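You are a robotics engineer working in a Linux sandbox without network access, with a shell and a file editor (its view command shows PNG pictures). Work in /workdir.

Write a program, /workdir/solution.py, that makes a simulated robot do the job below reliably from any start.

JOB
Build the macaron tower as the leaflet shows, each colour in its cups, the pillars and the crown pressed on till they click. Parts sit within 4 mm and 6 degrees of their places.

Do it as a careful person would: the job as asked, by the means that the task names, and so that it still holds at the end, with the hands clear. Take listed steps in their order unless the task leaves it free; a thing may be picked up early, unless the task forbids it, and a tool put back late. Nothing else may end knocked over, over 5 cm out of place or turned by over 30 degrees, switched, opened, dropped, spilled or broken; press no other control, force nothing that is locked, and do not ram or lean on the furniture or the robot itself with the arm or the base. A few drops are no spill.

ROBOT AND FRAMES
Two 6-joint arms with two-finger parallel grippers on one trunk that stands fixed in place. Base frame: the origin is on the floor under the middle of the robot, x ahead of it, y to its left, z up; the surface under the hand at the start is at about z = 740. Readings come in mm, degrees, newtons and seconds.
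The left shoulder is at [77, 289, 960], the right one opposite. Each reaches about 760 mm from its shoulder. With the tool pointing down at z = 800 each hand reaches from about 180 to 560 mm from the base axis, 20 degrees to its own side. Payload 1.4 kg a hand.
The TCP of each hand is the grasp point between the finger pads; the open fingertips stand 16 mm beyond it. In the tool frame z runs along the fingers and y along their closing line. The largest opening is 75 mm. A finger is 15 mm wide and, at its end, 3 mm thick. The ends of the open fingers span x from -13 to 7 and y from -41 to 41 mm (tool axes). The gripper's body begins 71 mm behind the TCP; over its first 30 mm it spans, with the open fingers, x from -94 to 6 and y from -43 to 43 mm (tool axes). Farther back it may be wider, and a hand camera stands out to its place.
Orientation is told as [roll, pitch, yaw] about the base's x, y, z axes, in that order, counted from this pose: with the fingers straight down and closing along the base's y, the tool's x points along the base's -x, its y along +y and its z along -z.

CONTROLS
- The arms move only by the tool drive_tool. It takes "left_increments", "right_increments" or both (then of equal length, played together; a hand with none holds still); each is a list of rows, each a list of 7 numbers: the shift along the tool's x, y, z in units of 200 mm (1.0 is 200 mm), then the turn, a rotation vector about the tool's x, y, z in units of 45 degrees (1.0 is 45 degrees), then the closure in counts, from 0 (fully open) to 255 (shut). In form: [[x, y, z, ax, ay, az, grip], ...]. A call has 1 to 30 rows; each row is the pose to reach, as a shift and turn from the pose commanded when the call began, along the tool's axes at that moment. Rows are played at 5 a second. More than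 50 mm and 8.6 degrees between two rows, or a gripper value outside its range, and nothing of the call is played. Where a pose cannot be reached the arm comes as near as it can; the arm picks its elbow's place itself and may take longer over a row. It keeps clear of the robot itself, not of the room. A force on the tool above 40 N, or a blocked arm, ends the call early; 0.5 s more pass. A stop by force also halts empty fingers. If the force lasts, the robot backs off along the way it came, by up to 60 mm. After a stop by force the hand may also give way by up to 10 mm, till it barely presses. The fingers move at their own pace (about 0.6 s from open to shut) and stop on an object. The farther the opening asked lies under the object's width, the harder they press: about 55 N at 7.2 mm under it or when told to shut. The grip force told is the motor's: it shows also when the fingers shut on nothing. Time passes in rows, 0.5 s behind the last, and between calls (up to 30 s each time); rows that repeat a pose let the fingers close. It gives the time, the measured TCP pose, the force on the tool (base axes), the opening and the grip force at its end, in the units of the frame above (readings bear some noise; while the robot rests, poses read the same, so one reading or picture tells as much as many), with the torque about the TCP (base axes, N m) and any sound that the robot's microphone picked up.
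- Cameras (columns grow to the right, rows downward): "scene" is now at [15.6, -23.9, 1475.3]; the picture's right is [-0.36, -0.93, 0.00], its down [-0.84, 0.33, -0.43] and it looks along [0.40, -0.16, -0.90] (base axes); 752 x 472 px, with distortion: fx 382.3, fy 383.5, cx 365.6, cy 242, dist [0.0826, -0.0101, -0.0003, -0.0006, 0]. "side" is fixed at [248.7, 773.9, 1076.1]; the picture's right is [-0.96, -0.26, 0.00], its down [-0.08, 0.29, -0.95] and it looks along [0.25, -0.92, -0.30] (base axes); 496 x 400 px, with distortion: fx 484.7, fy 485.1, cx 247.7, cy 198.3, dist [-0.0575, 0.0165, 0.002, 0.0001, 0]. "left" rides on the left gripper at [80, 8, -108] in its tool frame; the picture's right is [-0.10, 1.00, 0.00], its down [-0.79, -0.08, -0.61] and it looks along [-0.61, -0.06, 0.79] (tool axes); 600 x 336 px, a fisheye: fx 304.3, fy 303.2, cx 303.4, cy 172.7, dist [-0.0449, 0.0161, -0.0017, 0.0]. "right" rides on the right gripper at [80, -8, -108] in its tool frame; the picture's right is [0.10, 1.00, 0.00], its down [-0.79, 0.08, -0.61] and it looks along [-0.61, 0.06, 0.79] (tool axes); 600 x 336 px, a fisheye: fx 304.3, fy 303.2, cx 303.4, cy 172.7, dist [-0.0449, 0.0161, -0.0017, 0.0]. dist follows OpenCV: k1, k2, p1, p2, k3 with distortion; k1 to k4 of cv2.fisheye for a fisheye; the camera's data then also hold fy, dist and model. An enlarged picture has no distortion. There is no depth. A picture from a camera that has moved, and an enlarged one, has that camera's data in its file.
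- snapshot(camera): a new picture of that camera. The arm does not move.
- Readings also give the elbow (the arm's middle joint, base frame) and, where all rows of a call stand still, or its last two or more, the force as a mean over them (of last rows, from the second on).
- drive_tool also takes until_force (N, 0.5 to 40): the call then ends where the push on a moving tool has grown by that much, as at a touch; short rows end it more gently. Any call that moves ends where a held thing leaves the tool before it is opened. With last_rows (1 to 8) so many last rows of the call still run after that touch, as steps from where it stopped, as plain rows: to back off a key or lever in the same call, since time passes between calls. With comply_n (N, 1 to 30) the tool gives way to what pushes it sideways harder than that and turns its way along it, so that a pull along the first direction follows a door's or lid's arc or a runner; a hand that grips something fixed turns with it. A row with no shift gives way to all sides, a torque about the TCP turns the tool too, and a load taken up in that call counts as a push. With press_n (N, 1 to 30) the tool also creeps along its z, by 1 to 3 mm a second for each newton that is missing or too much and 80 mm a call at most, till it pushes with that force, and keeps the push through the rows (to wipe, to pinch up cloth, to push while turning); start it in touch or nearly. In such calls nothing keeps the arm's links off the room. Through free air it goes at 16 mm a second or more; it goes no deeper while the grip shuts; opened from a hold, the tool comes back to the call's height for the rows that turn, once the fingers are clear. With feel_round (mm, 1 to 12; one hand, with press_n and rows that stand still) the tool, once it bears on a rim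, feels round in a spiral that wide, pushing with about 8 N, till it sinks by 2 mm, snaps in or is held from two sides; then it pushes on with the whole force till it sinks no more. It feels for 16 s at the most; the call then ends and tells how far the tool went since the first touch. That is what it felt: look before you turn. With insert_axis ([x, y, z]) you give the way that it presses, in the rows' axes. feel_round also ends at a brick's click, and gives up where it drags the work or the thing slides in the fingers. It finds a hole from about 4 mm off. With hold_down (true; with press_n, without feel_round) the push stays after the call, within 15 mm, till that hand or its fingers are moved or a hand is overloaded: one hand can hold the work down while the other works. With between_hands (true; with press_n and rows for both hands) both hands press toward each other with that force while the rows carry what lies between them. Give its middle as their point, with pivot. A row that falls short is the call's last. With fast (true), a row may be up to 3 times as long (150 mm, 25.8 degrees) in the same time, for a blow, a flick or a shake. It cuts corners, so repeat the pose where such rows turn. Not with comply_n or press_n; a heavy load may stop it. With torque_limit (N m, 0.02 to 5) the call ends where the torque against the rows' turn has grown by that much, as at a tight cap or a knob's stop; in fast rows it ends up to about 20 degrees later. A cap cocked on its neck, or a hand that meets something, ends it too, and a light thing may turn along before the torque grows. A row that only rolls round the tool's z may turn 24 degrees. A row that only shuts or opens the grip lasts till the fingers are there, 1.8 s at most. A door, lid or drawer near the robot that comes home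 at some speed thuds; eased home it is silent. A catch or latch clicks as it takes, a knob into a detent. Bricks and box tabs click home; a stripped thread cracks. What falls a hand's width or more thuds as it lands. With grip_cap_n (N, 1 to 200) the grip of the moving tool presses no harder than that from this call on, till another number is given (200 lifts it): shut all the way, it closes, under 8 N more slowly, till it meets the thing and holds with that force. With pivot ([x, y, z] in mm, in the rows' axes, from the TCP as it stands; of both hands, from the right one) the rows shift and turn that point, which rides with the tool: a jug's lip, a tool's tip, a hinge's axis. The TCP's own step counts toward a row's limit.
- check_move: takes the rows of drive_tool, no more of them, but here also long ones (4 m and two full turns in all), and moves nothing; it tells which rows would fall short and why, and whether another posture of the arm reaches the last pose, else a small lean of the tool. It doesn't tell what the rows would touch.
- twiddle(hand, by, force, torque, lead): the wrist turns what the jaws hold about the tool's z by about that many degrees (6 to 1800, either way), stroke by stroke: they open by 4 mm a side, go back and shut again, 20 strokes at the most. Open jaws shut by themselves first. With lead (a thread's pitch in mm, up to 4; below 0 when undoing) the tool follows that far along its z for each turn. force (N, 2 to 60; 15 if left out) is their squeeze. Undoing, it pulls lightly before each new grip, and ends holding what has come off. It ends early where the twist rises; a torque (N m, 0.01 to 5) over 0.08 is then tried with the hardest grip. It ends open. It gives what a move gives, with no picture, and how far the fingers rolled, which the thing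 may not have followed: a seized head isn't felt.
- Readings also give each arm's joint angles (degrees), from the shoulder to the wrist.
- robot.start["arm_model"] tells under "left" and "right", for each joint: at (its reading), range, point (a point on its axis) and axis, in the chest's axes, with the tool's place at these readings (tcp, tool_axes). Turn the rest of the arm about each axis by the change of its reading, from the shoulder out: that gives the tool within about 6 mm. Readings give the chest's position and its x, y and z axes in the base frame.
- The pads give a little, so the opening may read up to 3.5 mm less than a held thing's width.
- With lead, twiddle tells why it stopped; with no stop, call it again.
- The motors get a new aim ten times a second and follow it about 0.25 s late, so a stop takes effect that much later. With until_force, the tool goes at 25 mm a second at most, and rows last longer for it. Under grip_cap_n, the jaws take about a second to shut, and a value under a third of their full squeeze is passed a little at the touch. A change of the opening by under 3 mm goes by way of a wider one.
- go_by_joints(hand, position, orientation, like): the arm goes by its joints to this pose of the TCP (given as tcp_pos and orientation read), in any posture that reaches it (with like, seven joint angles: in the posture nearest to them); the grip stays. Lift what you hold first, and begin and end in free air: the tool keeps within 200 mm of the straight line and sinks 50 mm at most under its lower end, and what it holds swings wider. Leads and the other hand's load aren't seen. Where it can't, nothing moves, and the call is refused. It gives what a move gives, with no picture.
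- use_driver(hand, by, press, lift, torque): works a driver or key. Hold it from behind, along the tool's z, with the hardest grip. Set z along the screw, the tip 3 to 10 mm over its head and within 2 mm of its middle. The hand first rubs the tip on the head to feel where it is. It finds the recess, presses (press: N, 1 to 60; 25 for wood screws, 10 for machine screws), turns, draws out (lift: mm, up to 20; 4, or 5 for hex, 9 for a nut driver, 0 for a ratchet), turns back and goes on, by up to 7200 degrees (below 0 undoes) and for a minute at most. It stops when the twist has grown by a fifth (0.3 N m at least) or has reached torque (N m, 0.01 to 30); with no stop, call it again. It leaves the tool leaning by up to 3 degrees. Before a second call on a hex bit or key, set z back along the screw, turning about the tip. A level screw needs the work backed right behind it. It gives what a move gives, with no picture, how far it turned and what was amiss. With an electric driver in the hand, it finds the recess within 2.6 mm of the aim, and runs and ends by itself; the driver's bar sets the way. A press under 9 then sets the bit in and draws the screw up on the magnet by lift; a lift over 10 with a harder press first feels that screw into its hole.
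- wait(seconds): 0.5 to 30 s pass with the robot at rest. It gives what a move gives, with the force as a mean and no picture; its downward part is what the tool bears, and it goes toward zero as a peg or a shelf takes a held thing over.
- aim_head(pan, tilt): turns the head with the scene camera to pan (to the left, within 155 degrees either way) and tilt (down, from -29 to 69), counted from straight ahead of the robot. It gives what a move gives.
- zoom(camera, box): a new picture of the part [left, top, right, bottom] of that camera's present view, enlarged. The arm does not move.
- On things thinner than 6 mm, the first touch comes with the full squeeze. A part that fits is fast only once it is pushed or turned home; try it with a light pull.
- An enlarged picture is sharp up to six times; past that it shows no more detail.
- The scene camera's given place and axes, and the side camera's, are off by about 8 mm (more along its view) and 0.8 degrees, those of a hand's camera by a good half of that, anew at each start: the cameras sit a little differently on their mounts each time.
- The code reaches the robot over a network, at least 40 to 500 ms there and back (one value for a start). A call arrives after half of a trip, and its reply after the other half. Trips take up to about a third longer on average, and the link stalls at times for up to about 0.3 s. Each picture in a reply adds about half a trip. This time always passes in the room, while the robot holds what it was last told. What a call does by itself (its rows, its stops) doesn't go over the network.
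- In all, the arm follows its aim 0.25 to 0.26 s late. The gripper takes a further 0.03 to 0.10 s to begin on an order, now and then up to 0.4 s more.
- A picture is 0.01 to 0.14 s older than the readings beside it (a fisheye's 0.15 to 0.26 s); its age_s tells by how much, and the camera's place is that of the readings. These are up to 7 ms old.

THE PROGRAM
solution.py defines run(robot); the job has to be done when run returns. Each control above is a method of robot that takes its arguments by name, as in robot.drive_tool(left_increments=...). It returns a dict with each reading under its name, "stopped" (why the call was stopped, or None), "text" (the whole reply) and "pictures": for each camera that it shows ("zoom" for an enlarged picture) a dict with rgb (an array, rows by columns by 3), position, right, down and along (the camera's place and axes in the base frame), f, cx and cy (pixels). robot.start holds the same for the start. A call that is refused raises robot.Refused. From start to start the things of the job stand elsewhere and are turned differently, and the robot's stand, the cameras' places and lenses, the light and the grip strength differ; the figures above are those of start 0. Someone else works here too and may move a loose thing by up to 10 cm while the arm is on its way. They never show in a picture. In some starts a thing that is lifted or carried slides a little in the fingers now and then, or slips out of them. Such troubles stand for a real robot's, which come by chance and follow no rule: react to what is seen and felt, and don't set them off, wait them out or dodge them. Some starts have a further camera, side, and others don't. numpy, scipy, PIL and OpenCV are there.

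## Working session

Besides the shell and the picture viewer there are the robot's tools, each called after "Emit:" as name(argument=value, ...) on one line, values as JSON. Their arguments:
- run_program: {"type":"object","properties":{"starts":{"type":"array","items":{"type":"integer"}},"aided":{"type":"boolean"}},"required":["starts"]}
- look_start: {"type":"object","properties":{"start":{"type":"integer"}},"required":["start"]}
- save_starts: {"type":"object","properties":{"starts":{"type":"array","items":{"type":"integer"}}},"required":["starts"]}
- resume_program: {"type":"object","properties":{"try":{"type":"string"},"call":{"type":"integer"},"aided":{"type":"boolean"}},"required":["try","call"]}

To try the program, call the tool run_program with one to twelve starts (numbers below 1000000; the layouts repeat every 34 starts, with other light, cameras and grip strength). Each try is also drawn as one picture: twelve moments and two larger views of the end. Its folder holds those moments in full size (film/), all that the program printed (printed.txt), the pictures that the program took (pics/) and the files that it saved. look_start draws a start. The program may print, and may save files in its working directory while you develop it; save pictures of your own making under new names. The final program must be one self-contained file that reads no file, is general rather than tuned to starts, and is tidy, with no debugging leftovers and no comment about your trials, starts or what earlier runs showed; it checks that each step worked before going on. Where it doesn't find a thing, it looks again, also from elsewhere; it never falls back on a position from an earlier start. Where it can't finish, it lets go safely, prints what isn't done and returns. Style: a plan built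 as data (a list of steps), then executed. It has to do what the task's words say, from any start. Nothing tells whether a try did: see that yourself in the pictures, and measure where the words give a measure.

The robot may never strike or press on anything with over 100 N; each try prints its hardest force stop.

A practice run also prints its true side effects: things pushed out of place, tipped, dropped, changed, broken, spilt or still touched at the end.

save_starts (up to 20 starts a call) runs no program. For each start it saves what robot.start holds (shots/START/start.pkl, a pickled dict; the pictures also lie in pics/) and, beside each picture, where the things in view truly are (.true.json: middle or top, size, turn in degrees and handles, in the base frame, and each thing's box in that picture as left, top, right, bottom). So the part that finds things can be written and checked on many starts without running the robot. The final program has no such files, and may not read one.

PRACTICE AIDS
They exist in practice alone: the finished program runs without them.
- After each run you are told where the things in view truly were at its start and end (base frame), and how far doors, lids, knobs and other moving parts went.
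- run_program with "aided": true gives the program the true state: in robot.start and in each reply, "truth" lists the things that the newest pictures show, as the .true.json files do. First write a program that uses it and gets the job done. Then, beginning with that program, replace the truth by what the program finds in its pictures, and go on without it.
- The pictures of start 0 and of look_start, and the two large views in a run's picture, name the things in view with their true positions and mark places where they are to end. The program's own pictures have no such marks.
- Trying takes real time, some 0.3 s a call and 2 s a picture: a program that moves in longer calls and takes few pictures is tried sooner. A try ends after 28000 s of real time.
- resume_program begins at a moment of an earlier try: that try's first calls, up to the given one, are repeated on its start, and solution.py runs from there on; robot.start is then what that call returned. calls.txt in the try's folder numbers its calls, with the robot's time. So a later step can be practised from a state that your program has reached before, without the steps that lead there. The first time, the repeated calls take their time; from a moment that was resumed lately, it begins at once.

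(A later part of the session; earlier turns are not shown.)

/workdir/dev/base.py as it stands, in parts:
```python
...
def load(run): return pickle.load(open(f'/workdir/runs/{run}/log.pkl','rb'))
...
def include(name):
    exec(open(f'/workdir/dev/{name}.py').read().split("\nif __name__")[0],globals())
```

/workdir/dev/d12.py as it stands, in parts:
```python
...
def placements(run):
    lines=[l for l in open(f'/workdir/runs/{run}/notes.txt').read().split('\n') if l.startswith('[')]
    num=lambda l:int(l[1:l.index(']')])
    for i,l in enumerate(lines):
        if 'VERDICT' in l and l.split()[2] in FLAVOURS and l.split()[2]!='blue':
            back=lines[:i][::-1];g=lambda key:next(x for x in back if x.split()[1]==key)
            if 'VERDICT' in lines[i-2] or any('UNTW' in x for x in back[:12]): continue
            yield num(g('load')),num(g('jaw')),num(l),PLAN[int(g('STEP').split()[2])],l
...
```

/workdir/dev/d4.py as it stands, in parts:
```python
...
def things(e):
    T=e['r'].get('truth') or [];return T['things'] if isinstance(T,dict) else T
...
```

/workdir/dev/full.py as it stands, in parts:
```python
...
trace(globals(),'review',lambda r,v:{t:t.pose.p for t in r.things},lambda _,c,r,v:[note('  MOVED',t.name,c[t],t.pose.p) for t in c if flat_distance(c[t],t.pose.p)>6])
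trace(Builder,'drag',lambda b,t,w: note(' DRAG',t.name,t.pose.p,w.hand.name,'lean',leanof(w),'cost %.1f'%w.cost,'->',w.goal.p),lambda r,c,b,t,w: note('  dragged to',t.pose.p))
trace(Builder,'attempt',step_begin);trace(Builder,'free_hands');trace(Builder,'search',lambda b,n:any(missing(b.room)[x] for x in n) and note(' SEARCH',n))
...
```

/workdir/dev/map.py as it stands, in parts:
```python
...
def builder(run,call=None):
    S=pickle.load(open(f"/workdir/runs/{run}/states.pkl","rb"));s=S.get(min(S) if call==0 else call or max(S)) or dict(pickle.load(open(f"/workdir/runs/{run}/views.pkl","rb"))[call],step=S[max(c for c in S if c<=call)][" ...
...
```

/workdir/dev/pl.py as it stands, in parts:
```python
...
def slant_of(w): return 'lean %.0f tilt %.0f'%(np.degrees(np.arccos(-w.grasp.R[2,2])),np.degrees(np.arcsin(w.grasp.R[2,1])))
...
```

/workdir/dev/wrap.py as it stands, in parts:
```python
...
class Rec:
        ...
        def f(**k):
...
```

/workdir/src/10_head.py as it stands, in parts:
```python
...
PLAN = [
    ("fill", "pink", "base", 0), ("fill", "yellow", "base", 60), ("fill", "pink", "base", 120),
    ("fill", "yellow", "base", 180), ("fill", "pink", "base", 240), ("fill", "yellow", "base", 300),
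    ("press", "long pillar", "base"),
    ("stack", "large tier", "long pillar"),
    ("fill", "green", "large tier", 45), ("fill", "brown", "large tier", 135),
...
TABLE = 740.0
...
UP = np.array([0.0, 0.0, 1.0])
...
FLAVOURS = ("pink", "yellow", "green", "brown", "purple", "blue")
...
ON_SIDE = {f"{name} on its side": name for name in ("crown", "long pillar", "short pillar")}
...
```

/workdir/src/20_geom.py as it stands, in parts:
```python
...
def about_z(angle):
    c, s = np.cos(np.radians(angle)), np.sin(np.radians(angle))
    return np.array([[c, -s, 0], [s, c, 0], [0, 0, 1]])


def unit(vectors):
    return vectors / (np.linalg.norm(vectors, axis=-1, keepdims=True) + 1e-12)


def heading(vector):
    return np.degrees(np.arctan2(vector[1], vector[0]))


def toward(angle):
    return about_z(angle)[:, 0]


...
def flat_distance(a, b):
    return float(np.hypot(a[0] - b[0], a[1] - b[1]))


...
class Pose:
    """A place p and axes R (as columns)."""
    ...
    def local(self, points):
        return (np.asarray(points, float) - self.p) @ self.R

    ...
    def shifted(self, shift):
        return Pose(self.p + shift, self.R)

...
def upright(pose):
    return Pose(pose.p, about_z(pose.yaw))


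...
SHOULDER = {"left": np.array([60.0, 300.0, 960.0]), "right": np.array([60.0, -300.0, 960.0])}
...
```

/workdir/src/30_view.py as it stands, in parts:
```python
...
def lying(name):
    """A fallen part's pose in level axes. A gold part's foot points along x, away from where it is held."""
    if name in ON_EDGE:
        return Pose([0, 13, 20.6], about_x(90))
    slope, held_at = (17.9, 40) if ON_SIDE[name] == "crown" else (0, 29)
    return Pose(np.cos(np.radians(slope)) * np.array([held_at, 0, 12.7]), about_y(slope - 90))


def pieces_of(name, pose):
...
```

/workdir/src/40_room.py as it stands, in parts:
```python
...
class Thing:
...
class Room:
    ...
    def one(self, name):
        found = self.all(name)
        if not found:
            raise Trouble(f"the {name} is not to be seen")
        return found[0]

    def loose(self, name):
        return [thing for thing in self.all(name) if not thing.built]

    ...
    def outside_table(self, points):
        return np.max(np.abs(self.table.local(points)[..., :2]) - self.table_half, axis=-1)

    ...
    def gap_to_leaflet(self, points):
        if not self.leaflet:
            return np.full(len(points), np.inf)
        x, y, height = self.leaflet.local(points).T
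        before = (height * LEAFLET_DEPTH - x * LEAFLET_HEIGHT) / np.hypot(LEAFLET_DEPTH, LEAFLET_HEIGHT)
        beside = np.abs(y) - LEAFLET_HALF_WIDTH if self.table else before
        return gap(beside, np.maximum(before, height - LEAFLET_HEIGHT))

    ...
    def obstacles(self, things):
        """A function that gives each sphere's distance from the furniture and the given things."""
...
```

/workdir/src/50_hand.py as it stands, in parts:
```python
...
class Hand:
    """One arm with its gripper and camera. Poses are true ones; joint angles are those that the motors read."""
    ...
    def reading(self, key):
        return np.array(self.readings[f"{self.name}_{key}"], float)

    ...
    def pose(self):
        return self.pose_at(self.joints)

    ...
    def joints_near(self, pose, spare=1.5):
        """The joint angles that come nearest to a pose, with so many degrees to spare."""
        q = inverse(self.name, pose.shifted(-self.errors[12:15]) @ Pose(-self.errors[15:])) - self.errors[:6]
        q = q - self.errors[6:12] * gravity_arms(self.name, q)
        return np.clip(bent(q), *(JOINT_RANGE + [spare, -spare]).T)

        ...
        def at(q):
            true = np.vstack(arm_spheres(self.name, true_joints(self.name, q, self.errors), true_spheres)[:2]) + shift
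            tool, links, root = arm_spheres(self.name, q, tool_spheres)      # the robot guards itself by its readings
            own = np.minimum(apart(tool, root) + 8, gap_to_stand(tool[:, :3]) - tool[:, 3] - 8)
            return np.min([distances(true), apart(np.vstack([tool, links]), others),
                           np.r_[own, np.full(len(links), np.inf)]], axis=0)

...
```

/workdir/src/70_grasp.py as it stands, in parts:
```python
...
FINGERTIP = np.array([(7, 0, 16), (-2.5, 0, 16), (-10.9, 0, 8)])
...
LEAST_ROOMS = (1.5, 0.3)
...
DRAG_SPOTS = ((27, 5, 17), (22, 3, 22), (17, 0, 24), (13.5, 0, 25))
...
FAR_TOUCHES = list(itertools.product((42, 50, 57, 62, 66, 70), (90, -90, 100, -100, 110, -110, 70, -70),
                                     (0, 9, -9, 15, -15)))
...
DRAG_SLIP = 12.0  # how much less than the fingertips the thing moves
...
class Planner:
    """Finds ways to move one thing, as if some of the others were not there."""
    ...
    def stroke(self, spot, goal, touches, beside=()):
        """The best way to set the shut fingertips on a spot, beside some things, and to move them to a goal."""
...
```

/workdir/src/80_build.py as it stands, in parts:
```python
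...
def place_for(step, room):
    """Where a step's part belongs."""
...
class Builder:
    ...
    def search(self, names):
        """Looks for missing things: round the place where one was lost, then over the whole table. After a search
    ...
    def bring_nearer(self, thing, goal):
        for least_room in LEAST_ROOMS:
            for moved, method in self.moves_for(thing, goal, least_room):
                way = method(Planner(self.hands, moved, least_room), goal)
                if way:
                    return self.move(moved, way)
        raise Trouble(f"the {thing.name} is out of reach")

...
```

View /workdir/dev/t.png

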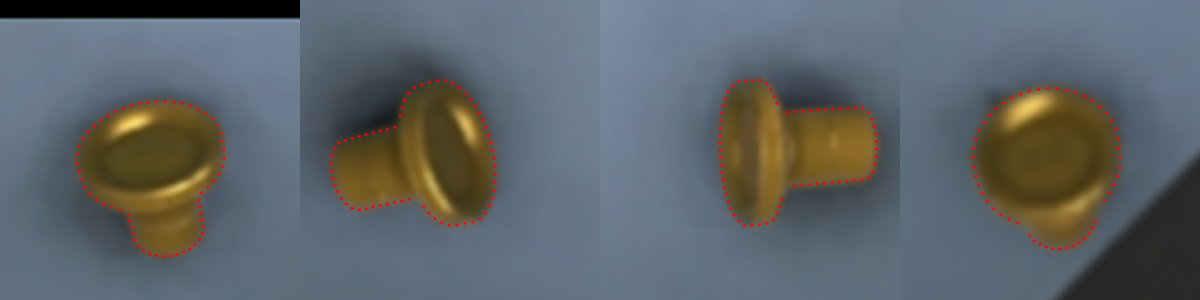

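```bash
cd /workdir/dev; cat > c.py <<'EOF'
exec(open('/workdir/dev/base.py').read());include('map');include('pl')
rng=np.random.default_rng(int(sys.argv[1]))
runs=['045_start%d'%s for s in (110,150,160,167,141,142,146,147,152,153,154)]
t0=time.time()
while time.time()-t0<170:
    run=runs[rng.integers(len(runs))];S=pickle.load(open(f"/workdir/runs/{run}/states.pkl","rb"))
    k=[6,12,17][rng.integers(3)];call=min(c for c in S if S[c]['step']==k);b,s=builder(run,call)
    for h in b.hands: h.snags=[]
    th=b.room.loose(PLAN[k][1])[0];b.room.things.remove(th)
    name=th.name+' on its side';p=Pose(th.pose.p+rng.uniform(20,90)*toward(rng.uniform(0,360)),about_z(rng.uniform(-180,180)));p.p[2]=TABLE
    pts=np.vstack([x.points for x in pieces_of(name,p)])
    if b.room.obstacles(b.room.things)(np.c_[pts+[0,0,0.],np.zeros(len(pts))][pts[:,2]>745]).min()<2 or b.room.outside_table(pts).max()>0: continue
    x=Thing(name,p);b.room.things.append(x);log=[];t=time.time()
    def move(t,w):
        log.append((t.name[:5],slant_of(w),'%.0f'%w.cost,'up' if w.goal.tilt>45 else 'drag' if w.dragged else 'lay'))
        t.pose=w.goal
        if w.goal.tilt>45: t.name,t.pose=ON_SIDE[t.name],upright(t.pose@lying(t.name))
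    b.move=move
    try:
        for i in range(5):
            if x.name==name: b.bring_nearer(x,place_for(PLAN[k],b.room))
    except Trouble as e: log.append('FAIL')
    print(run,name[:5],p.p[:2],'%.0f'%p.yaw,'tower %.0f leaflet %.0f'%(flat_distance(p.p,b.room.one('base').pose.p),b.room.gap_to_leaflet(p.p[None])[0]),log,'%.0f s'%(time.time()-t),flush=True)
EOF
(python3 c.py 1 > o1.txt 2>&1 &) ; timeout 400 python3 c.py 2 > o2.txt 2>&1; sleep 10; cat o1.txt o2.txt | cut -c1-210
```

```text
045_start142 short [ 400. -226.] 162 tower 167 leaflet 215 [('short', 'lean 45 tilt 0', '36', 'lay'), ('short', 'lean 50 tilt 0', '21', 'up')] 14 s
045_start160 long  [ 592. -485.] -33 tower 293 leaflet 51 [('long ', 'lean 50 tilt 0', '13', 'up')] 4 s
045_start147 short [ 356. -241.] 14 tower 149 leaflet 255 [('short', 'lean 50 tilt 0', '8', 'up')] 6 s
045_start154 long  [ 379. -349.] -86 tower 167 leaflet 109 [('long ', 'lean 0 tilt 0', '27', 'lay'), ('long ', 'lean 45 tilt 0', '17', 'up')] 10 s
045_start110 crown [ 420. -483.] 173 tower 173 leaflet 106 [('crown', 'lean 15 tilt 0', '17', 'lay'), ('crown', 'lean 22 tilt 0', '5', 'up')] 5 s
045_start152 crown [ 497. -387.] -80 tower 242 leaflet 123 [('crown', 'lean 22 tilt 0', '6', 'up')] 2 s
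045_start147 long  [ 441. -399.] -138 tower 231 leaflet 185 [('long ', 'lean 30 tilt 0', '24', 'up')] 4 s
045_start167 crown [ 263. -422.] 91 tower 179 leaflet 199 [('crown', 'lean 30 tilt 0', '5', 'up')] 1 s
045_start153 long  [ 336. -147.] -151 tower 172 leaflet 237 [('purpl', 'lean 0 tilt 0', '1', 'lay'), ('long ', 'lean 15 tilt 0', '29', 'lay'), ('long ', 'lean 50 tilt 0', '9', 'up')] 23 s
045_start160 crown [ 517. -401.] -10 tower 198 leaflet 107 [('crown', 'lean 50 tilt 0', '2', 'up')] 2 s
045_start146 long  [ 289. -380.] 79 tower 201 leaflet 181 [('purpl', 'lean 0 tilt 0', '1', 'lay'), ('long ', 'lean 30 tilt 0', '26', 'up')] 18 s
045_start141 crown [ 512. -430.] 50 tower 175 leaflet 36 [('crown', 'lean 22 tilt 0', '6', 'up')] 3 s
045_start153 crown [ 515. -389.] -6 tower 136 leaflet 81 ['FAIL'] 0 s
045_start167 crown [ 276. -444.] -171 tower 200 leaflet 188 [('crown', 'lean 30 tilt 0', '4', 'up')] 1 s
045_start142 crown [ 469. -333.] 139 tower 235 leaflet 159 [('crown', 'lean 15 tilt 0', '19', 'lay'), ('crown', 'lean 22 tilt 0', '5', 'up')] 5 s
045_start110 short [ 274. -516.] -104 tower 246 leaflet 229 [('short', 'lean 45 tilt 0', '19', 'up')] 12 s
045_start153 crown [ 475. -481.] -121 tower 219 leaflet 114 [('crown', 'lean 22 tilt 0', '5', 'up')] 2 s
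045_start146 short [ 435. -373.] -28 tower 196 leaflet 57 [('short', 'lean 50 tilt 0', '9', 'up')] 9 s
045_start146 long  [ 254. -320.] 81 tower 165 leaflet 210 [('long ', 'lean 30 tilt 0', '26', 'up')] 7 s
045_start142 short [ 380. -331.] 48 tower 265 leaflet 234 [('short', 'lean 50 tilt 0', '19', 'up')] 11 s
045_start110 crown [ 417. -499.] -109 tower 188 leaflet 108 [('crown', 'lean 0 tilt 0', '4', 'lay'), ('crown', 'lean 50 tilt 0', '1', 'up')] 4 s
045_start152 crown [ 564. -332.] -154 tower 204 leaflet 65 [('crown', 'lean 15 tilt 0', '17', 'lay'), ('crown', 'lean 45 tilt 0', '6', 'up')] 6 s
045_start160 short [ 350. -343.] -49 tower 220 leaflet 247 [('short', 'lean 50 tilt 0', '11', 'up')] 7 s
045_start150 crown [ 386. -564.] 93 tower 296 leaflet 53 [('crown', 'lean 22 tilt 0', '5', 'up')] 0 s
045_start146 long  [ 240. -389.] -126 tower 230 leaflet 222 [('long ', 'lean 30 tilt 0', '26', 'up')] 3 s
045_start154 crown [ 390. -338.] -113 tower 154 leaflet 99 [('crown', 'lean 45 tilt 0', '23', 'lay'), ('crown', 'lean 30 tilt 0', '6', 'up')] 8 s
045_start154 long  [ 282. -380.] 70 tower 206 leaflet 192 [('short', 'lean 0 tilt 0', '1', 'lay'), ('long ', 'lean 0 tilt 0', '28', 'lay'), ('long ', 'lean 45 tilt 0', '17', 'up')] 28 s
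045_start147 long  [ 537. -364.] 138 tower 198 leaflet 104 [('long ', 'lean 30 tilt 0', '28', 'lay'), ('long ', 'lean 50 tilt 0', '14', 'up')] 11 s
045_start142 crown [ 381. -321.] -34 tower 255 leaflet 233 [('crown', 'lean 45 tilt 0', '4', 'up')] 2 s
045_start142 crown [ 460. -314.] -1 tower 218 leaflet 166 [('crown', 'lean 45 tilt 0', '2', 'up')] 2 s
045_start150 crown [ 324. -499.] -102 tower 222 leaflet 95 [('crown', 'lean 22 tilt 0', '7', 'up')] 0 s
045_start160 long  [ 562. -463.] -16 tower 265 leaflet 70 [('long ', 'lean 50 tilt 0', '12', 'up')] 4 s
045_start160 crown [ 401. -292.] 171 tower 149 leaflet 203 [('crown', 'lean 45 tilt 0', '21', 'lay'), ('crown', 'lean 45 tilt 0', '5', 'up')] 9 s
045_start154 long  [ 339. -415.] -139 tower 230 leaflet 144 [('long ', 'lean 0 tilt 0', '27', 'lay'), ('long ', 'lean 45 tilt 0', '17', 'up')] 15 s
045_start153 crown [ 419. -500.] 2 tower 242 leaflet 161 [('crown', 'lean 50 tilt 0', '4', 'up')] 3 s
045_start146 crown [ 438. -520.] 20 tower 337 leaflet 78 [('crown', 'lean 50 tilt 0', '5', 'up')] 2 s
045_start150 long  [ 308. -444.] 102 tower 166 leaflet 109 [('crown', 'lean 0 tilt 0', '1', 'lay'), ('crown', 'lean 0 tilt 0', '0', 'lay'), ('long ', 'lean 30 tilt 0', '26', 'up')] 23 s
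045_start142 long  [ 517. -532.] -19 tower 433 leaflet 221 [('long ', 'lean 50 tilt 0', '21', 'up')] 4 s
045_start160 long  [ 551. -426.] -48 tower 227 leaflet 79 [('crown', 'lean 0 tilt 0', '1', 'lay'), ('long ', 'lean 50 tilt 0', '12', 'up')] 20 s
045_start152 short [ 535. -276.] -104 tower 140 leaflet 90 [('short', 'lean 0 tilt 0', '10', 'lay'), ('short', 'lean 50 tilt 0', '9', 'up')] 9 s
045_start152 short [ 491. -319.] -77 tower 172 leaflet 127 [('short', 'lean 0 tilt 0', '10', 'lay'), ('short', 'lean 50 tilt 0', '9', 'up')] 9 s
045_start154 short [ 338. -339.] -113 tower 156 leaflet 143 [('short', 'lean 30 tilt 0', '30', 'lay'), ('short', 'lean 50 tilt 0', '16', 'up')] 18 s
```

```bash
cd /workdir/dev; cat > c.py <<'EOF'
exec(open('/workdir/dev/base.py').read());include('map');include('pl')
b,s=builder('045_start159',209)
print('leaflet',b.room.leaflet.p,b.room.leaflet.yaw,'tray',b.room.tray.p,b.room.tray.yaw,'base',b.room.one('base').pose.p)
print([ (h.name,h.errors.round(1)) for h in b.hands])
th=[t for t in b.room.loose('pink')][0]
for pos in ([738.3,-36.7,738],[734.4,-17.3,737.7],[742.9,-18.9,736.5]):
    th.pose=Pose(pos);P=Planner(b.hands,th);place=th.pose.p
    print(pos,'leaflet local',b.room.leaflet.local(place),[ '%.0f'%flat_distance(place,SHOULDER[h]) for h in SHOULDER])
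    for sh in SHOULDER:
        pulls=P.pulls(SHOULDER[sh]);print(' pulls',sh,[(round(heading(w)),l) for w,l in pulls])
    shoulder=SHOULDER['left']
    for way,length in P.pulls(shoulder)[:4]:
        out=[]
        for behind,beyond,z in DRAG_SPOTS:
            spot=place-behind*way+beyond*toward(heading(place-shoulder))+UP*z;goal=th.pose.shifted((min(length,16)+DRAG_SLIP)*way)
            for hs in ([b.hands[0]],[b.hands[1]]):
                P.hands=hs;w=P.stroke(spot,goal,FAR_TOUCHES)
                out.append('%s%.0f:%s'%(hs[0].name[0],behind,w and '%.0f(%.0f)'%(w.cost,hs[0].joints_near(th.pose@w.grasp)[2])))
        print('  ',round(heading(way)),*out,flush=True)
EOF
timeout 500 python3 c.py
```

```text
leaflet [ 603. -308.  740.] -0.5 tray [495.  46. 740.] -1.5000000000000002 base [ 376. -215.  745.]
[('right', array([-1., -1.,  1.,  1.,  0.,  4., -0.,  1.,  1.,  0., -0.,  0., 13.,  0.,  5., -1.,  1., -4.])), ('left', array([ -0.,  -1.,  -0.,  -4.,  -1.,  -1.,   0.,   1.,   0.,   1.,   0.,  -0., -13.,  -0.,  -0.,  -0.,   2.,  -1.]))]
[738.3, -36.7, 738] leaflet local [133. 272.  -2.] ['757', '728']
 pulls left [(142, np.int64(52)), (135, np.int64(56)), (150, np.int64(48)), (127, np.int64(64)), (158, np.int64(44)), (120, np.int64(80)), (165, np.int64(40)), (112, np.int64(104)), (172, np.int64(40)), (180, np.int64(40)), (105, np.int64(124)), (-173, np.int64(40)), (-165, np.int64(44)), (97, np.int64(108)), (-158, np.int64(44)), (-150, np.int64(48)), (90, np.int64(108)), (-143, np.int64(52)), (82, np.int64(112)), (-135, np.int64(52)), (75, np.int64(120)), (-128, np.int64(48))]
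 pulls right [(-150, np.int64(48)), (-143, np.int64(52)), (-158, np.int64(44)), (-165, np.int64(44)), (-135, np.int64(52)), (-173, np.int64(40)), (180, np.int64(40)), (-128, np.int64(48)), (172, np.int64(40)), (-120, np.int64(44)), (165, np.int64(40)), (158, np.int64(44)), (-113, np.int64(40)), (150, np.int64(48)), (-105, np.int64(40)), (142, np.int64(52)), (-98, np.int64(40)), (135, np.int64(56)), (-90, np.int64(36)), (127, np.int64(64)), (-83, np.int64(40)), (120, np.int64(80)), (-75, np.int64(40))]
   142 r27:None l27:None r22:None l22:None r17:None l17:None r14:None l14:None
   135 r27:None l27:None r22:None l22:None r17:None l17:None r14:None l14:None
   150 r27:None l27:None r22:None l22:None r17:None l17:None r14:None l14:None
   127 r27:None l27:None r22:None l22:None r17:None l17:None r14:None l14:None
[734.4, -17.3, 737.7] leaflet local [129. 292.  -2.] ['745', '731']
 pulls left [(135, np.int64(52)), (127, np.int64(60)), (142, np.int64(44)), (158, np.int64(40)), (150, np.int64(40)), (120, np.int64(72)), (165, np.int64(36)), (112, np.int64(92)), (172, np.int64(36)), (180, np.int64(36)), (105, np.int64(100)), (-173, np.int64(36)), (-165, np.int64(40)), (-158, np.int64(40)), (97, np.int64(92)), (-150, np.int64(44)), (90, np.int64(88)), (-143, np.int64(48)), (-135, np.int64(52)), (82, np.int64(92)), (-128, np.int64(64)), (75, np.int64(100))]
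 pulls right [(-143, np.int64(48)), (-150, np.int64(44)), (-135, np.int64(52)), (-128, np.int64(64)), (-158, np.int64(40)), (-165, np.int64(40)), (-120, np.int64(68)), (-173, np.int64(36)), (180, np.int64(36)), (172, np.int64(36)), (-113, np.int64(60)), (165, np.int64(36)), (158, np.int64(40)), (-105, np.int64(60)), (150, np.int64(40)), (-98, np.int64(56)), (142, np.int64(44)), (-90, np.int64(56)), (135, np.int64(52)), (-83, np.int64(56)), (127, np.int64(60)), (-75, np.int64(60)), (120, np.int64(72))]
   135 r27:None l27:None r22:None l22:None r17:None l17:None r14:None l14:None
   127 r27:None l27:None r22:None l22:None r17:None l17:None r14:None l14:None
   142 r27:None l27:None r22:None l22:None r17:None l17:None r14:None l14:None
   158 r27:None l27:None r22:None l22:None r17:None l17:None r14:None l14:None
[742.9, -18.9, 736.5] leaflet local [137. 290.  -4.] ['754', '738']
 pulls left [(135, np.int64(64)), (142, np.int64(56)), (150, np.int64(52)), (127, np.int64(72)), (158, np.int64(48)), (165, np.int64(48)), (120, np.int64(88)), (172, np.int64(44)), (112, np.int64(112)), (180, np.int64(44)), (-173, np.int64(44)), (-165, np.int64(48)), (105, np.int64(96)), (-158, np.int64(48)), (97, np.int64(92)), (-150, np.int64(52)), (-143, np.int64(60)), (90, np.int64(92)), (-135, np.int64(68)), (82, np.int64(96)), (-128, np.int64(72)), (75, np.int64(100))]
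 pulls right [(-143, np.int64(60)), (-135, np.int64(68)), (-150, np.int64(52)), (-158, np.int64(48)), (-165, np.int64(48)), (-128, np.int64(72)), (-173, np.int64(44)), (180, np.int64(44)), (-120, np.int64(64)), (172, np.int64(44)), (165, np.int64(48)), (-113, np.int64(60)), (158, np.int64(48)), (-105, np.int64(56)), (150, np.int64(52)), (142, np.int64(56)), (-98, np.int64(56)), (135, np.int64(64)), (-90, np.int64(56)), (127, np.int64(72)), (-83, np.int64(56)), (120, np.int64(88)), (-75, np.int64(56))]
   135 r27:None l27:None r22:None l22:None r17:None l17:None r14:None l14:None
   142 r27:None l27:None r22:None l22:None r17:None l17:None r14:None l14:None
   150 r27:None l27:None r22:None l22:None r17:None l17:None r14:None l14:None
   127 r27:None l27:None r22:None l22:None r17:None l17:None r14:None l14:None
```

```bash
cd /workdir/dev; cat > c.py <<'EOF'
exec(open('/workdir/dev/base.py').read());include('map');include('pl')
np.set_printoptions(precision=1)
b,s=builder('045_start159',209);L=load('045_start159');h=b.hands[0]
for c in (177,178,179,180,181,191,192,193,194,195,204,205,206,207,208):
    h.readings.update({k:v for k,v in L[c]['r'].items() if k.startswith('right_')})
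    print(c,L[c]['c'],h.pose.at(FINGERTIP[0]),h.pose.at(FINGERTIP[1]),h.pose.at(FINGERTIP[2]),'q',h.joints,'F',h.reading('contact_force'))
b,s=builder('045_start159',209)
th=[t for t in b.room.loose('pink')][0]
for pos in ([738.3,-36.7,738],[734.4,-17.3,737.7],[742.9,-18.9,736.5]):
  for lr in LEAST_ROOMS:
    th.pose=Pose(pos);P=Planner(b.hands,th,lr);place=th.pose.p
    print(pos,lr)
    shoulder=SHOULDER['left']
    for way,length in [p for p in P.pulls(shoulder) if 85<heading(p[0])<125]:
        out=[]
        for behind,beyond,z in DRAG_SPOTS:
            spot=place-behind*way+beyond*toward(heading(place-shoulder))+UP*z;goal=th.pose.shifted((min(length,16)+DRAG_SLIP)*way)
            for hs in ([b.hands[0]],[b.hands[1]]):
                P.hands=hs;w=P.stroke(spot,goal,FAR_TOUCHES)
                if w: out.append('%s%.0f:%s'%(hs[0].name[0],behind,w and '%.0f(%.0f)'%(w.cost,hs[0].joints_near(th.pose@w.grasp)[2])))
        print('  ',round(heading(way)),*out,flush=True)
EOF
timeout 500 python3 c.py
```

```text
177 drive_tool [743.  -50.6 804.1] [741.4 -41.4 802.6] [732.6 -34.  804.5] q [ 29.9  79.6  48.9 -15.9 110.8 -94. ] F [-0.9 -0.4  2.2]
178 drive_tool [743.2 -55.4 776.2] [741.6 -46.1 774.7] [732.9 -38.7 776.6] q [ 29.5  83.9  46.3 -17.1 110.8 -94.2] F [-3.2 -2.2  1.2]
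179 drive_tool [744.9 -52.7 766.5] [743.4 -43.5 765. ] [734.7 -36.  766.8] q [ 29.7  87.   42.8 -17.7 111.4 -94.1] F [-7.  -3.3  3.7]
180 drive_tool [738.2 -28.2 765.3] [736.6 -18.9 763.8] [727.9 -11.5 765.6] q [ 32.2  90.   36.6 -14.1 113.5 -93.1] F [-4.  -4.   2.6]
181 drive_tool [737.5 -27.2 805.4] [735.9 -18.  803.9] [727.2 -10.6 805.8] q [ 32.3  82.2  43.  -12.6 113.5 -92.9] F [ 3.9  2.4 -2.7]
191 drive_tool [742.8 -58.6 774.3] [741.5 -49.4 772.8] [733.  -41.7 774.7] q [ 29.6  84.6  45.  -16.1 112.3 -93.3] F [-1.8 -1.   2. ]
192 drive_tool [742.5 -55.2 776. ] [741.  -45.9 774.5] [732.5 -38.3 776.3] q [ 29.8  84.6  44.9 -16.3 112.2 -93.6] F [ 0.   1.2 -2.1]
193 drive_tool [746.7 -55.8 767. ] [745.3 -46.5 765.6] [736.7 -38.9 767.4] q [ 29.6  87.6  41.7 -17.3 112.  -93.5] F [-2.2 -1.4  3.2]
194 drive_tool [742.4 -29.8 764.8] [741.  -20.5 763.3] [732.5 -12.9 765.2] q [ 32.   92.8  30.7 -10.8 114.3 -92.4] F [-2.1 -3.3  2.1]
195 drive_tool [740.5 -28.5 805.3] [739.1 -19.3 803.9] [730.5 -11.7 805.8] q [ 32.2  83.9  39.3 -10.  114.3 -91.9] F [ 1.7  1.  -0.9]
204 drive_tool [740.7 -57.9 798.7] [739.2 -48.7 797.2] [730.6 -41.1 799.1] q [ 29.6  79.4  50.1 -16.1 111.7 -93.5] F [-3.2 -2.7  1.6]
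205 drive_tool [742.6 -60.  777. ] [741.2 -50.7 775.5] [732.6 -43.1 777.4] q [ 29.4  83.6  47.  -17.8 111.8 -93.6] F [-8.1 -3.6  4.2]
206 drive_tool [744.5 -59.3 766.4] [743.1 -50.  764.9] [734.5 -42.4 766.7] q [ 29.4  86.4  44.5 -18.7 111.8 -93.9] F [-2.6 -1.   2.1]
207 drive_tool [745.  -32.9 766.3] [743.6 -23.6 764.8] [735.  -16.  766.5] q [ 31.7  92.9  30.5 -11.2 114.2 -93. ] F [-2.1 -2.3  1.3]
208 drive_tool [744.1 -30.1 807.6] [742.8 -20.8 806.2] [734.2 -13.2 808. ] q [ 31.9  84.6  37.7  -9.9 114.2 -92.2] F [ 4.4  2.1 -2.8]
[738.3, -36.7, 738] 1.5
   120
   112
   105
   97
   90
[738.3, -36.7, 738] 0.3
   120
   112 r14:93(41)
   105 r14:53(44)
   97 r17:36(46) r14:30(45)
   90 r22:61(47) r17:27(47) r14:22(46)
[734.4, -17.3, 737.7] 1.5
   120
   112 l14:20(28)
   105 l14:13(28)
   97 l17:17(29) l14:12(31)
   90 l17:13(32) l14:7(30)
[734.4, -17.3, 737.7] 0.3
   120 r14:100(36)
   112 r14:64(39) l14:20(28)
   105 r17:49(41) r14:34(41) l14:13(28)
   97 r17:30(43) l17:17(29) r14:24(42) l14:12(31)
   90 r22:76(44) r17:31(45) l17:13(32) r14:24(44) l14:7(30)
[742.9, -18.9, 736.5] 1.5
   120
   112
   105
   97
   90
[742.9, -18.9, 736.5] 0.3
   120
   112
   105
   97
   90
```

```bash
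cd /workdir/dev; cat > c.py <<'EOF'
exec(open('/workdir/dev/base.py').read());include('map');include('pl')
import os
np.set_printoptions(precision=0)
rows=[]
for run in sorted(os.listdir('/workdir/runs')):
    f=f'/workdir/runs/{run}/notes.txt'
    if run[:3] not in('033','037','039','045') or not os.path.exists(f): continue
    lines=open(f).read().split('\n')
    if not any('DRAG' in l for l in lines): continue
    L=load(run);S=pickle.load(open(f'/workdir/runs/{run}/states.pkl','rb'));s=S[max(S)]
    vec=lambda t:np.array(t.split(),float)
    for i,l in enumerate(lines):
        m=re.search(r'DRAG (\w+) \[(.*?)\] (\w+) lean (\d+) cost (\S+) -> \[(.*?)\]',l)
        if not m or m[1] not in FLAVOURS: continue
        blk=[]
        for x in lines[i+1:]:
            if 'DRAG' in x or ' take ' in x or 'TROUBLE' in x: break
            blk.append(x)
            if 'dragged to' in x: break
        T=[x for x in blk if 'touch' in x];lo=[x for x in blk if 'located' in x]
        if len(T)<2 or 'dragged' not in blk[-1]: continue
        p=vec(m[2])+vec(re.findall(r'\[(.*?)\]',lo[0])[1])[:3];way=unit((vec(m[6])-vec(m[2]))*[1,1,0]);end=vec(re.findall(r'\[(.*?)\]',blk[-1])[1])
        h=Hand.__new__(Hand);h.name=m[3];h.errors=s['hands'][m[3]]['errors'];h.readings=L[int(T[0][1:T[0].index(']')])]['r']
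        tips=h.pose.at(FINGERTIP)-p;lead='7' if tips[0]@way>tips[1]@way else '-2'
        mid=tips[:2].mean(0);out=toward(heading(p-SHOULDER[m[3]]))
        rows.append((-(mid@way),run,m[3][0],m[4],lead,'behind %.0f side %.0f z %.0f'%(-(mid@way),np.cross(way,mid)[2],tips[:,2].min()),'way.out %.1f'%(way@out),'planned %.0f moved %.0f aside %.0f'%(flat_distance(vec(m[6]),vec(m[2]))-12,(end-p)@way,np.cross(way,end-p)[2])))
for r in sorted(rows): print(*r[1:])
EOF
timeout 500 python3 c.py
```

```text
045_start159 l 70 7 behind 7 side 7 z 25 way.out -0.7 planned 16 moved 4 aside -2
039_start23 r 66 -2 behind 12 side -4 z 30 way.out -0.0 planned 16 moved 21 aside 6
045_start159 r 66 -2 behind 13 side -3 z 28 way.out 0.1 planned 16 moved -2 aside -2
045_start159 r 66 -2 behind 14 side -4 z 29 way.out 0.2 planned 16 moved 2 aside -0
045_start159 r 66 -2 behind 17 side -3 z 28 way.out 0.4 planned 16 moved 20 aside 6
039_start23 l 57 -2 behind 17 side -1 z 18 way.out -1.0 planned 16 moved 27 aside 3
045_start153 r 57 -2 behind 18 side -3 z 27 way.out -0.4 planned 16 moved 21 aside 7
037_start23 r 57 -2 behind 18 side -5 z 38 way.out 0.2 planned 16 moved 12 aside -1
039_start23 l 57 7 behind 21 side 0 z 29 way.out -1.0 planned 16 moved -3 aside -3
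045_start147 l 50 -2 behind 23 side -7 z 26 way.out -0.1 planned 16 moved 30 aside 2
045_start152 l 57 7 behind 25 side -2 z 22 way.out -1.0 planned 16 moved 18 aside -2
045_start160 l 57 7 behind 25 side -5 z 23 way.out -0.5 planned 16 moved 21 aside -2
045_start160 l 57 -2 behind 26 side -3 z 23 way.out -0.9 planned 16 moved 21 aside 1
037_start29 l 50 7 behind 26 side -4 z 11 way.out -0.2 planned 16 moved 26 aside -7
037_start21 l 68 7 behind 26 side -3 z 25 way.out -0.9 planned 16 moved 18 aside 0
033_start17 r 57 -2 behind 26 side -3 z 27 way.out -0.3 planned 16 moved 17 aside -0
039_start23 r 66 -2 behind 27 side -4 z 26 way.out -0.3 planned 16 moved 20 aside -1
039_start23 r 62 -2 behind 27 side -5 z 29 way.out -0.2 planned 16 moved 22 aside -2
037_start29 l 57 -2 behind 27 side 1 z 23 way.out -1.0 planned 16 moved 18 aside 2
033_start29 l 57 7 behind 27 side -2 z 23 way.out -1.0 planned 16 moved 19 aside 1
045_start147 l 50 -2 behind 27 side -8 z 20 way.out -0.2 planned 16 moved 23 aside -2
037_start11 l 42 -2 behind 27 side -9 z 20 way.out -0.1 planned 16 moved 25 aside -2
033_start29 l 68 -2 behind 28 side 2 z 25 way.out -1.0 planned 16 moved 20 aside -3
039_start23 r 62 -2 behind 28 side -6 z 19 way.out 0.3 planned 16 moved 26 aside -12
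037_start29 l 63 -2 behind 28 side 1 z 24 way.out -1.0 planned 16 moved 20 aside -1
033_start29 l 50 7 behind 28 side -4 z 11 way.out -0.2 planned 16 moved 25 aside -8
037_start16 l 42 7 behind 28 side -5 z 12 way.out -0.1 planned 16 moved 26 aside -8
039_start23 l 57 7 behind 28 side -5 z 14 way.out -0.6 planned 16 moved 26 aside -7
037_start16 l 68 7 behind 28 side 0 z 25 way.out -1.0 planned 16 moved 19 aside 0
045_start160 l 50 -2 behind 28 side -8 z 22 way.out -0.2 planned 16 moved 21 aside -0
045_start152 l 50 7 behind 29 side -4 z 13 way.out -0.3 planned 16 moved 28 aside -7
033_start29 l 50 -2 behind 29 side -7 z 20 way.out -0.2 planned 16 moved 25 aside -3
033_start17 r 50 -2 behind 29 side -3 z 14 way.out 0.4 planned 16 moved 28 aside -5
045_start147 l 50 -2 behind 29 side -8 z 22 way.out -0.2 planned 16 moved 22 aside -1
045_start152 l 42 7 behind 29 side -4 z 11 way.out -0.2 planned 16 moved 27 aside -6
045_start147 l 57 -2 behind 29 side -8 z 22 way.out -0.4 planned 16 moved 23 aside -4
045_start147 l 50 -2 behind 29 side -10 z 23 way.out -0.2 planned 16 moved 22 aside -1
045_start160 l 50 -2 behind 29 side -8 z 22 way.out -0.2 planned 16 moved 22 aside -0
033_start17 l 50 7 behind 30 side -7 z 18 way.out -0.6 planned 16 moved 20 aside -3
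045_start153 l 62 -2 behind 30 side -7 z 17 way.out -0.5 planned 16 moved 23 aside -3
037_start6 l 57 -2 behind 30 side 1 z 23 way.out -0.8 planned 16 moved 17 aside -7
037_start16 l 50 -2 behind 30 side -9 z 22 way.out -0.2 planned 16 moved 23 aside 1
037_start11 l 57 -2 behind 30 side -8 z 22 way.out -0.4 planned 16 moved 24 aside -3
037_start33 l 57 -2 behind 30 side -7 z 23 way.out -0.5 planned 16 moved 21 aside -4
037_start33 l 57 -2 behind 30 side -8 z 23 way.out -0.4 planned 16 moved 19 aside -2
045_start153 l 50 7 behind 30 side -5 z 15 way.out -0.4 planned 16 moved 25 aside -2
045_start153 r 50 -2 behind 30 side -7 z 21 way.out 0.2 planned 16 moved 22 aside -5
037_start21 l 57 7 behind 31 side -4 z 15 way.out -0.5 planned 16 moved 24 aside -11
045_start152 l 50 7 behind 31 side -6 z 18 way.out -0.7 planned 8 moved 11 aside 1
045_start153 l 50 -2 behind 31 side -5 z 19 way.out -0.4 planned 16 moved 23 aside -2
037_start29 l 50 -2 behind 31 side -7 z 20 way.out -0.2 planned 16 moved 25 aside -1
033_start17 r 57 -2 behind 31 side -4 z 16 way.out -0.1 planned 16 moved 25 aside 1
045_start160 l 50 -2 behind 31 side -8 z 21 way.out -0.3 planned 16 moved 23 aside -3
033_start17 l 63 -2 behind 31 side -4 z 17 way.out -0.6 planned 16 moved 21 aside -4
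033_start17 l 50 7 behind 31 side -5 z 16 way.out -0.6 planned 16 moved 28 aside -8
045_start160 l 57 7 behind 31 side -7 z 19 way.out -0.4 planned 16 moved 27 aside -9
037_start16 l 50 7 behind 31 side -6 z 18 way.out -0.7 planned 8 moved 11 aside 1
033_start17 l 50 7 behind 31 side -4 z 17 way.out -0.6 planned 16 moved 21 aside -3
037_start21 l 57 -2 behind 31 side -8 z 24 way.out -0.5 planned 16 moved 19 aside -3
039_start23 l 57 7 behind 32 side -5 z 17 way.out -0.7 planned 16 moved 22 aside -6
037_start6 l 50 -2 behind 32 side -7 z 22 way.out -0.4 planned 16 moved 24 aside 2
033_start17 l 57 7 behind 32 side -6 z 18 way.out -0.5 planned 16 moved 26 aside -5
037_start29 l 57 7 behind 32 side -5 z 19 way.out -0.6 planned 16 moved 23 aside -5
037_start21 l 57 7 behind 32 side -5 z 20 way.out -0.7 planned 16 moved 19 aside -1
037_start33 l 57 -2 behind 32 side -6 z 23 way.out -0.6 planned 16 moved 21 aside -3
037_start11 l 57 -2 behind 32 side -7 z 22 way.out -0.6 planned 12 moved 18 aside -1
037_start33 l 50 -2 behind 32 side -7 z 21 way.out -0.5 planned 16 moved 21 aside -3
045_start153 r 57 -2 behind 33 side -4 z 16 way.out 0.0 planned 16 moved 25 aside -0
039_start23 l 57 7 behind 33 side -3 z 22 way.out -0.9 planned 16 moved 15 aside 1
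045_start142 l 57 -2 behind 33 side -7 z 21 way.out -0.8 planned 16 moved 23 aside 1
037_start6 l 57 -2 behind 33 side -4 z 21 way.out -0.8 planned 16 moved 21 aside -1
045_start147 l 57 -2 behind 33 side -7 z 23 way.out -0.6 planned 16 moved 23 aside 1
045_start153 l 57 -2 behind 34 side -3 z 19 way.out -1.0 planned 16 moved 21 aside -2
033_start17 l 50 7 behind 34 side -0 z 17 way.out -0.9 planned 12 moved 16 aside 0
033_start29 l 57 7 behind 34 side -4 z 20 way.out -0.8 planned 12 moved 18 aside -0
045_start147 l 57 -2 behind 34 side -3 z 25 way.out -0.9 planned 16 moved 20 aside 1
033_start29 l 50 -2 behind 34 side -0 z 18 way.out -1.0 planned 12 moved 15 aside 0
037_start29 l 50 -2 behind 34 side 1 z 17 way.out -1.0 planned 12 moved 17 aside -0
045_start153 l 57 7 behind 34 side -7 z 24 way.out -0.5 planned 16 moved 20 aside 3
033_start17 l 57 -2 behind 34 side -1 z 19 way.out -1.0 planned 16 moved 23 aside -2
039_start23 l 50 7 behind 35 side -2 z 18 way.out -0.9 planned 16 moved 22 aside -1
037_start16 l 63 7 behind 35 side -2 z 20 way.out -0.8 planned 16 moved 25 aside -5
045_start152 l 62 7 behind 35 side -3 z 20 way.out -0.8 planned 16 moved 24 aside -2
037_start21 l 63 -2 behind 35 side -2 z 21 way.out -1.0 planned 16 moved 22 aside -2
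033_start29 l 63 -2 behind 35 side -5 z 23 way.out -0.8 planned 16 moved 22 aside 3
037_start29 l 63 -2 behind 35 side -2 z 22 way.out -0.9 planned 16 moved 20 aside 1
037_start11 l 57 -2 behind 35 side -3 z 20 way.out -0.9 planned 12 moved 22 aside 4
045_start147 l 57 -2 behind 35 side -3 z 18 way.out -0.9 planned 16 moved 21 aside 1
037_start32 l 57 -2 behind 35 side 1 z 20 way.out -1.0 planned 16 moved 23 aside -2
039_start23 l 50 -2 behind 35 side -3 z 20 way.out -0.9 planned 16 moved 20 aside 2
045_start142 l 62 -2 behind 36 side -2 z 22 way.out -1.0 planned 16 moved 21 aside -1
045_start142 l 57 -2 behind 36 side -2 z 34 way.out -0.9 planned 16 moved 5 aside -3
045_start147 l 57 -2 behind 36 side 0 z 20 way.out -1.0 planned 16 moved 21 aside 1
037_start11 l 63 -2 behind 36 side -3 z 22 way.out -1.0 planned 16 moved 23 aside -1
```

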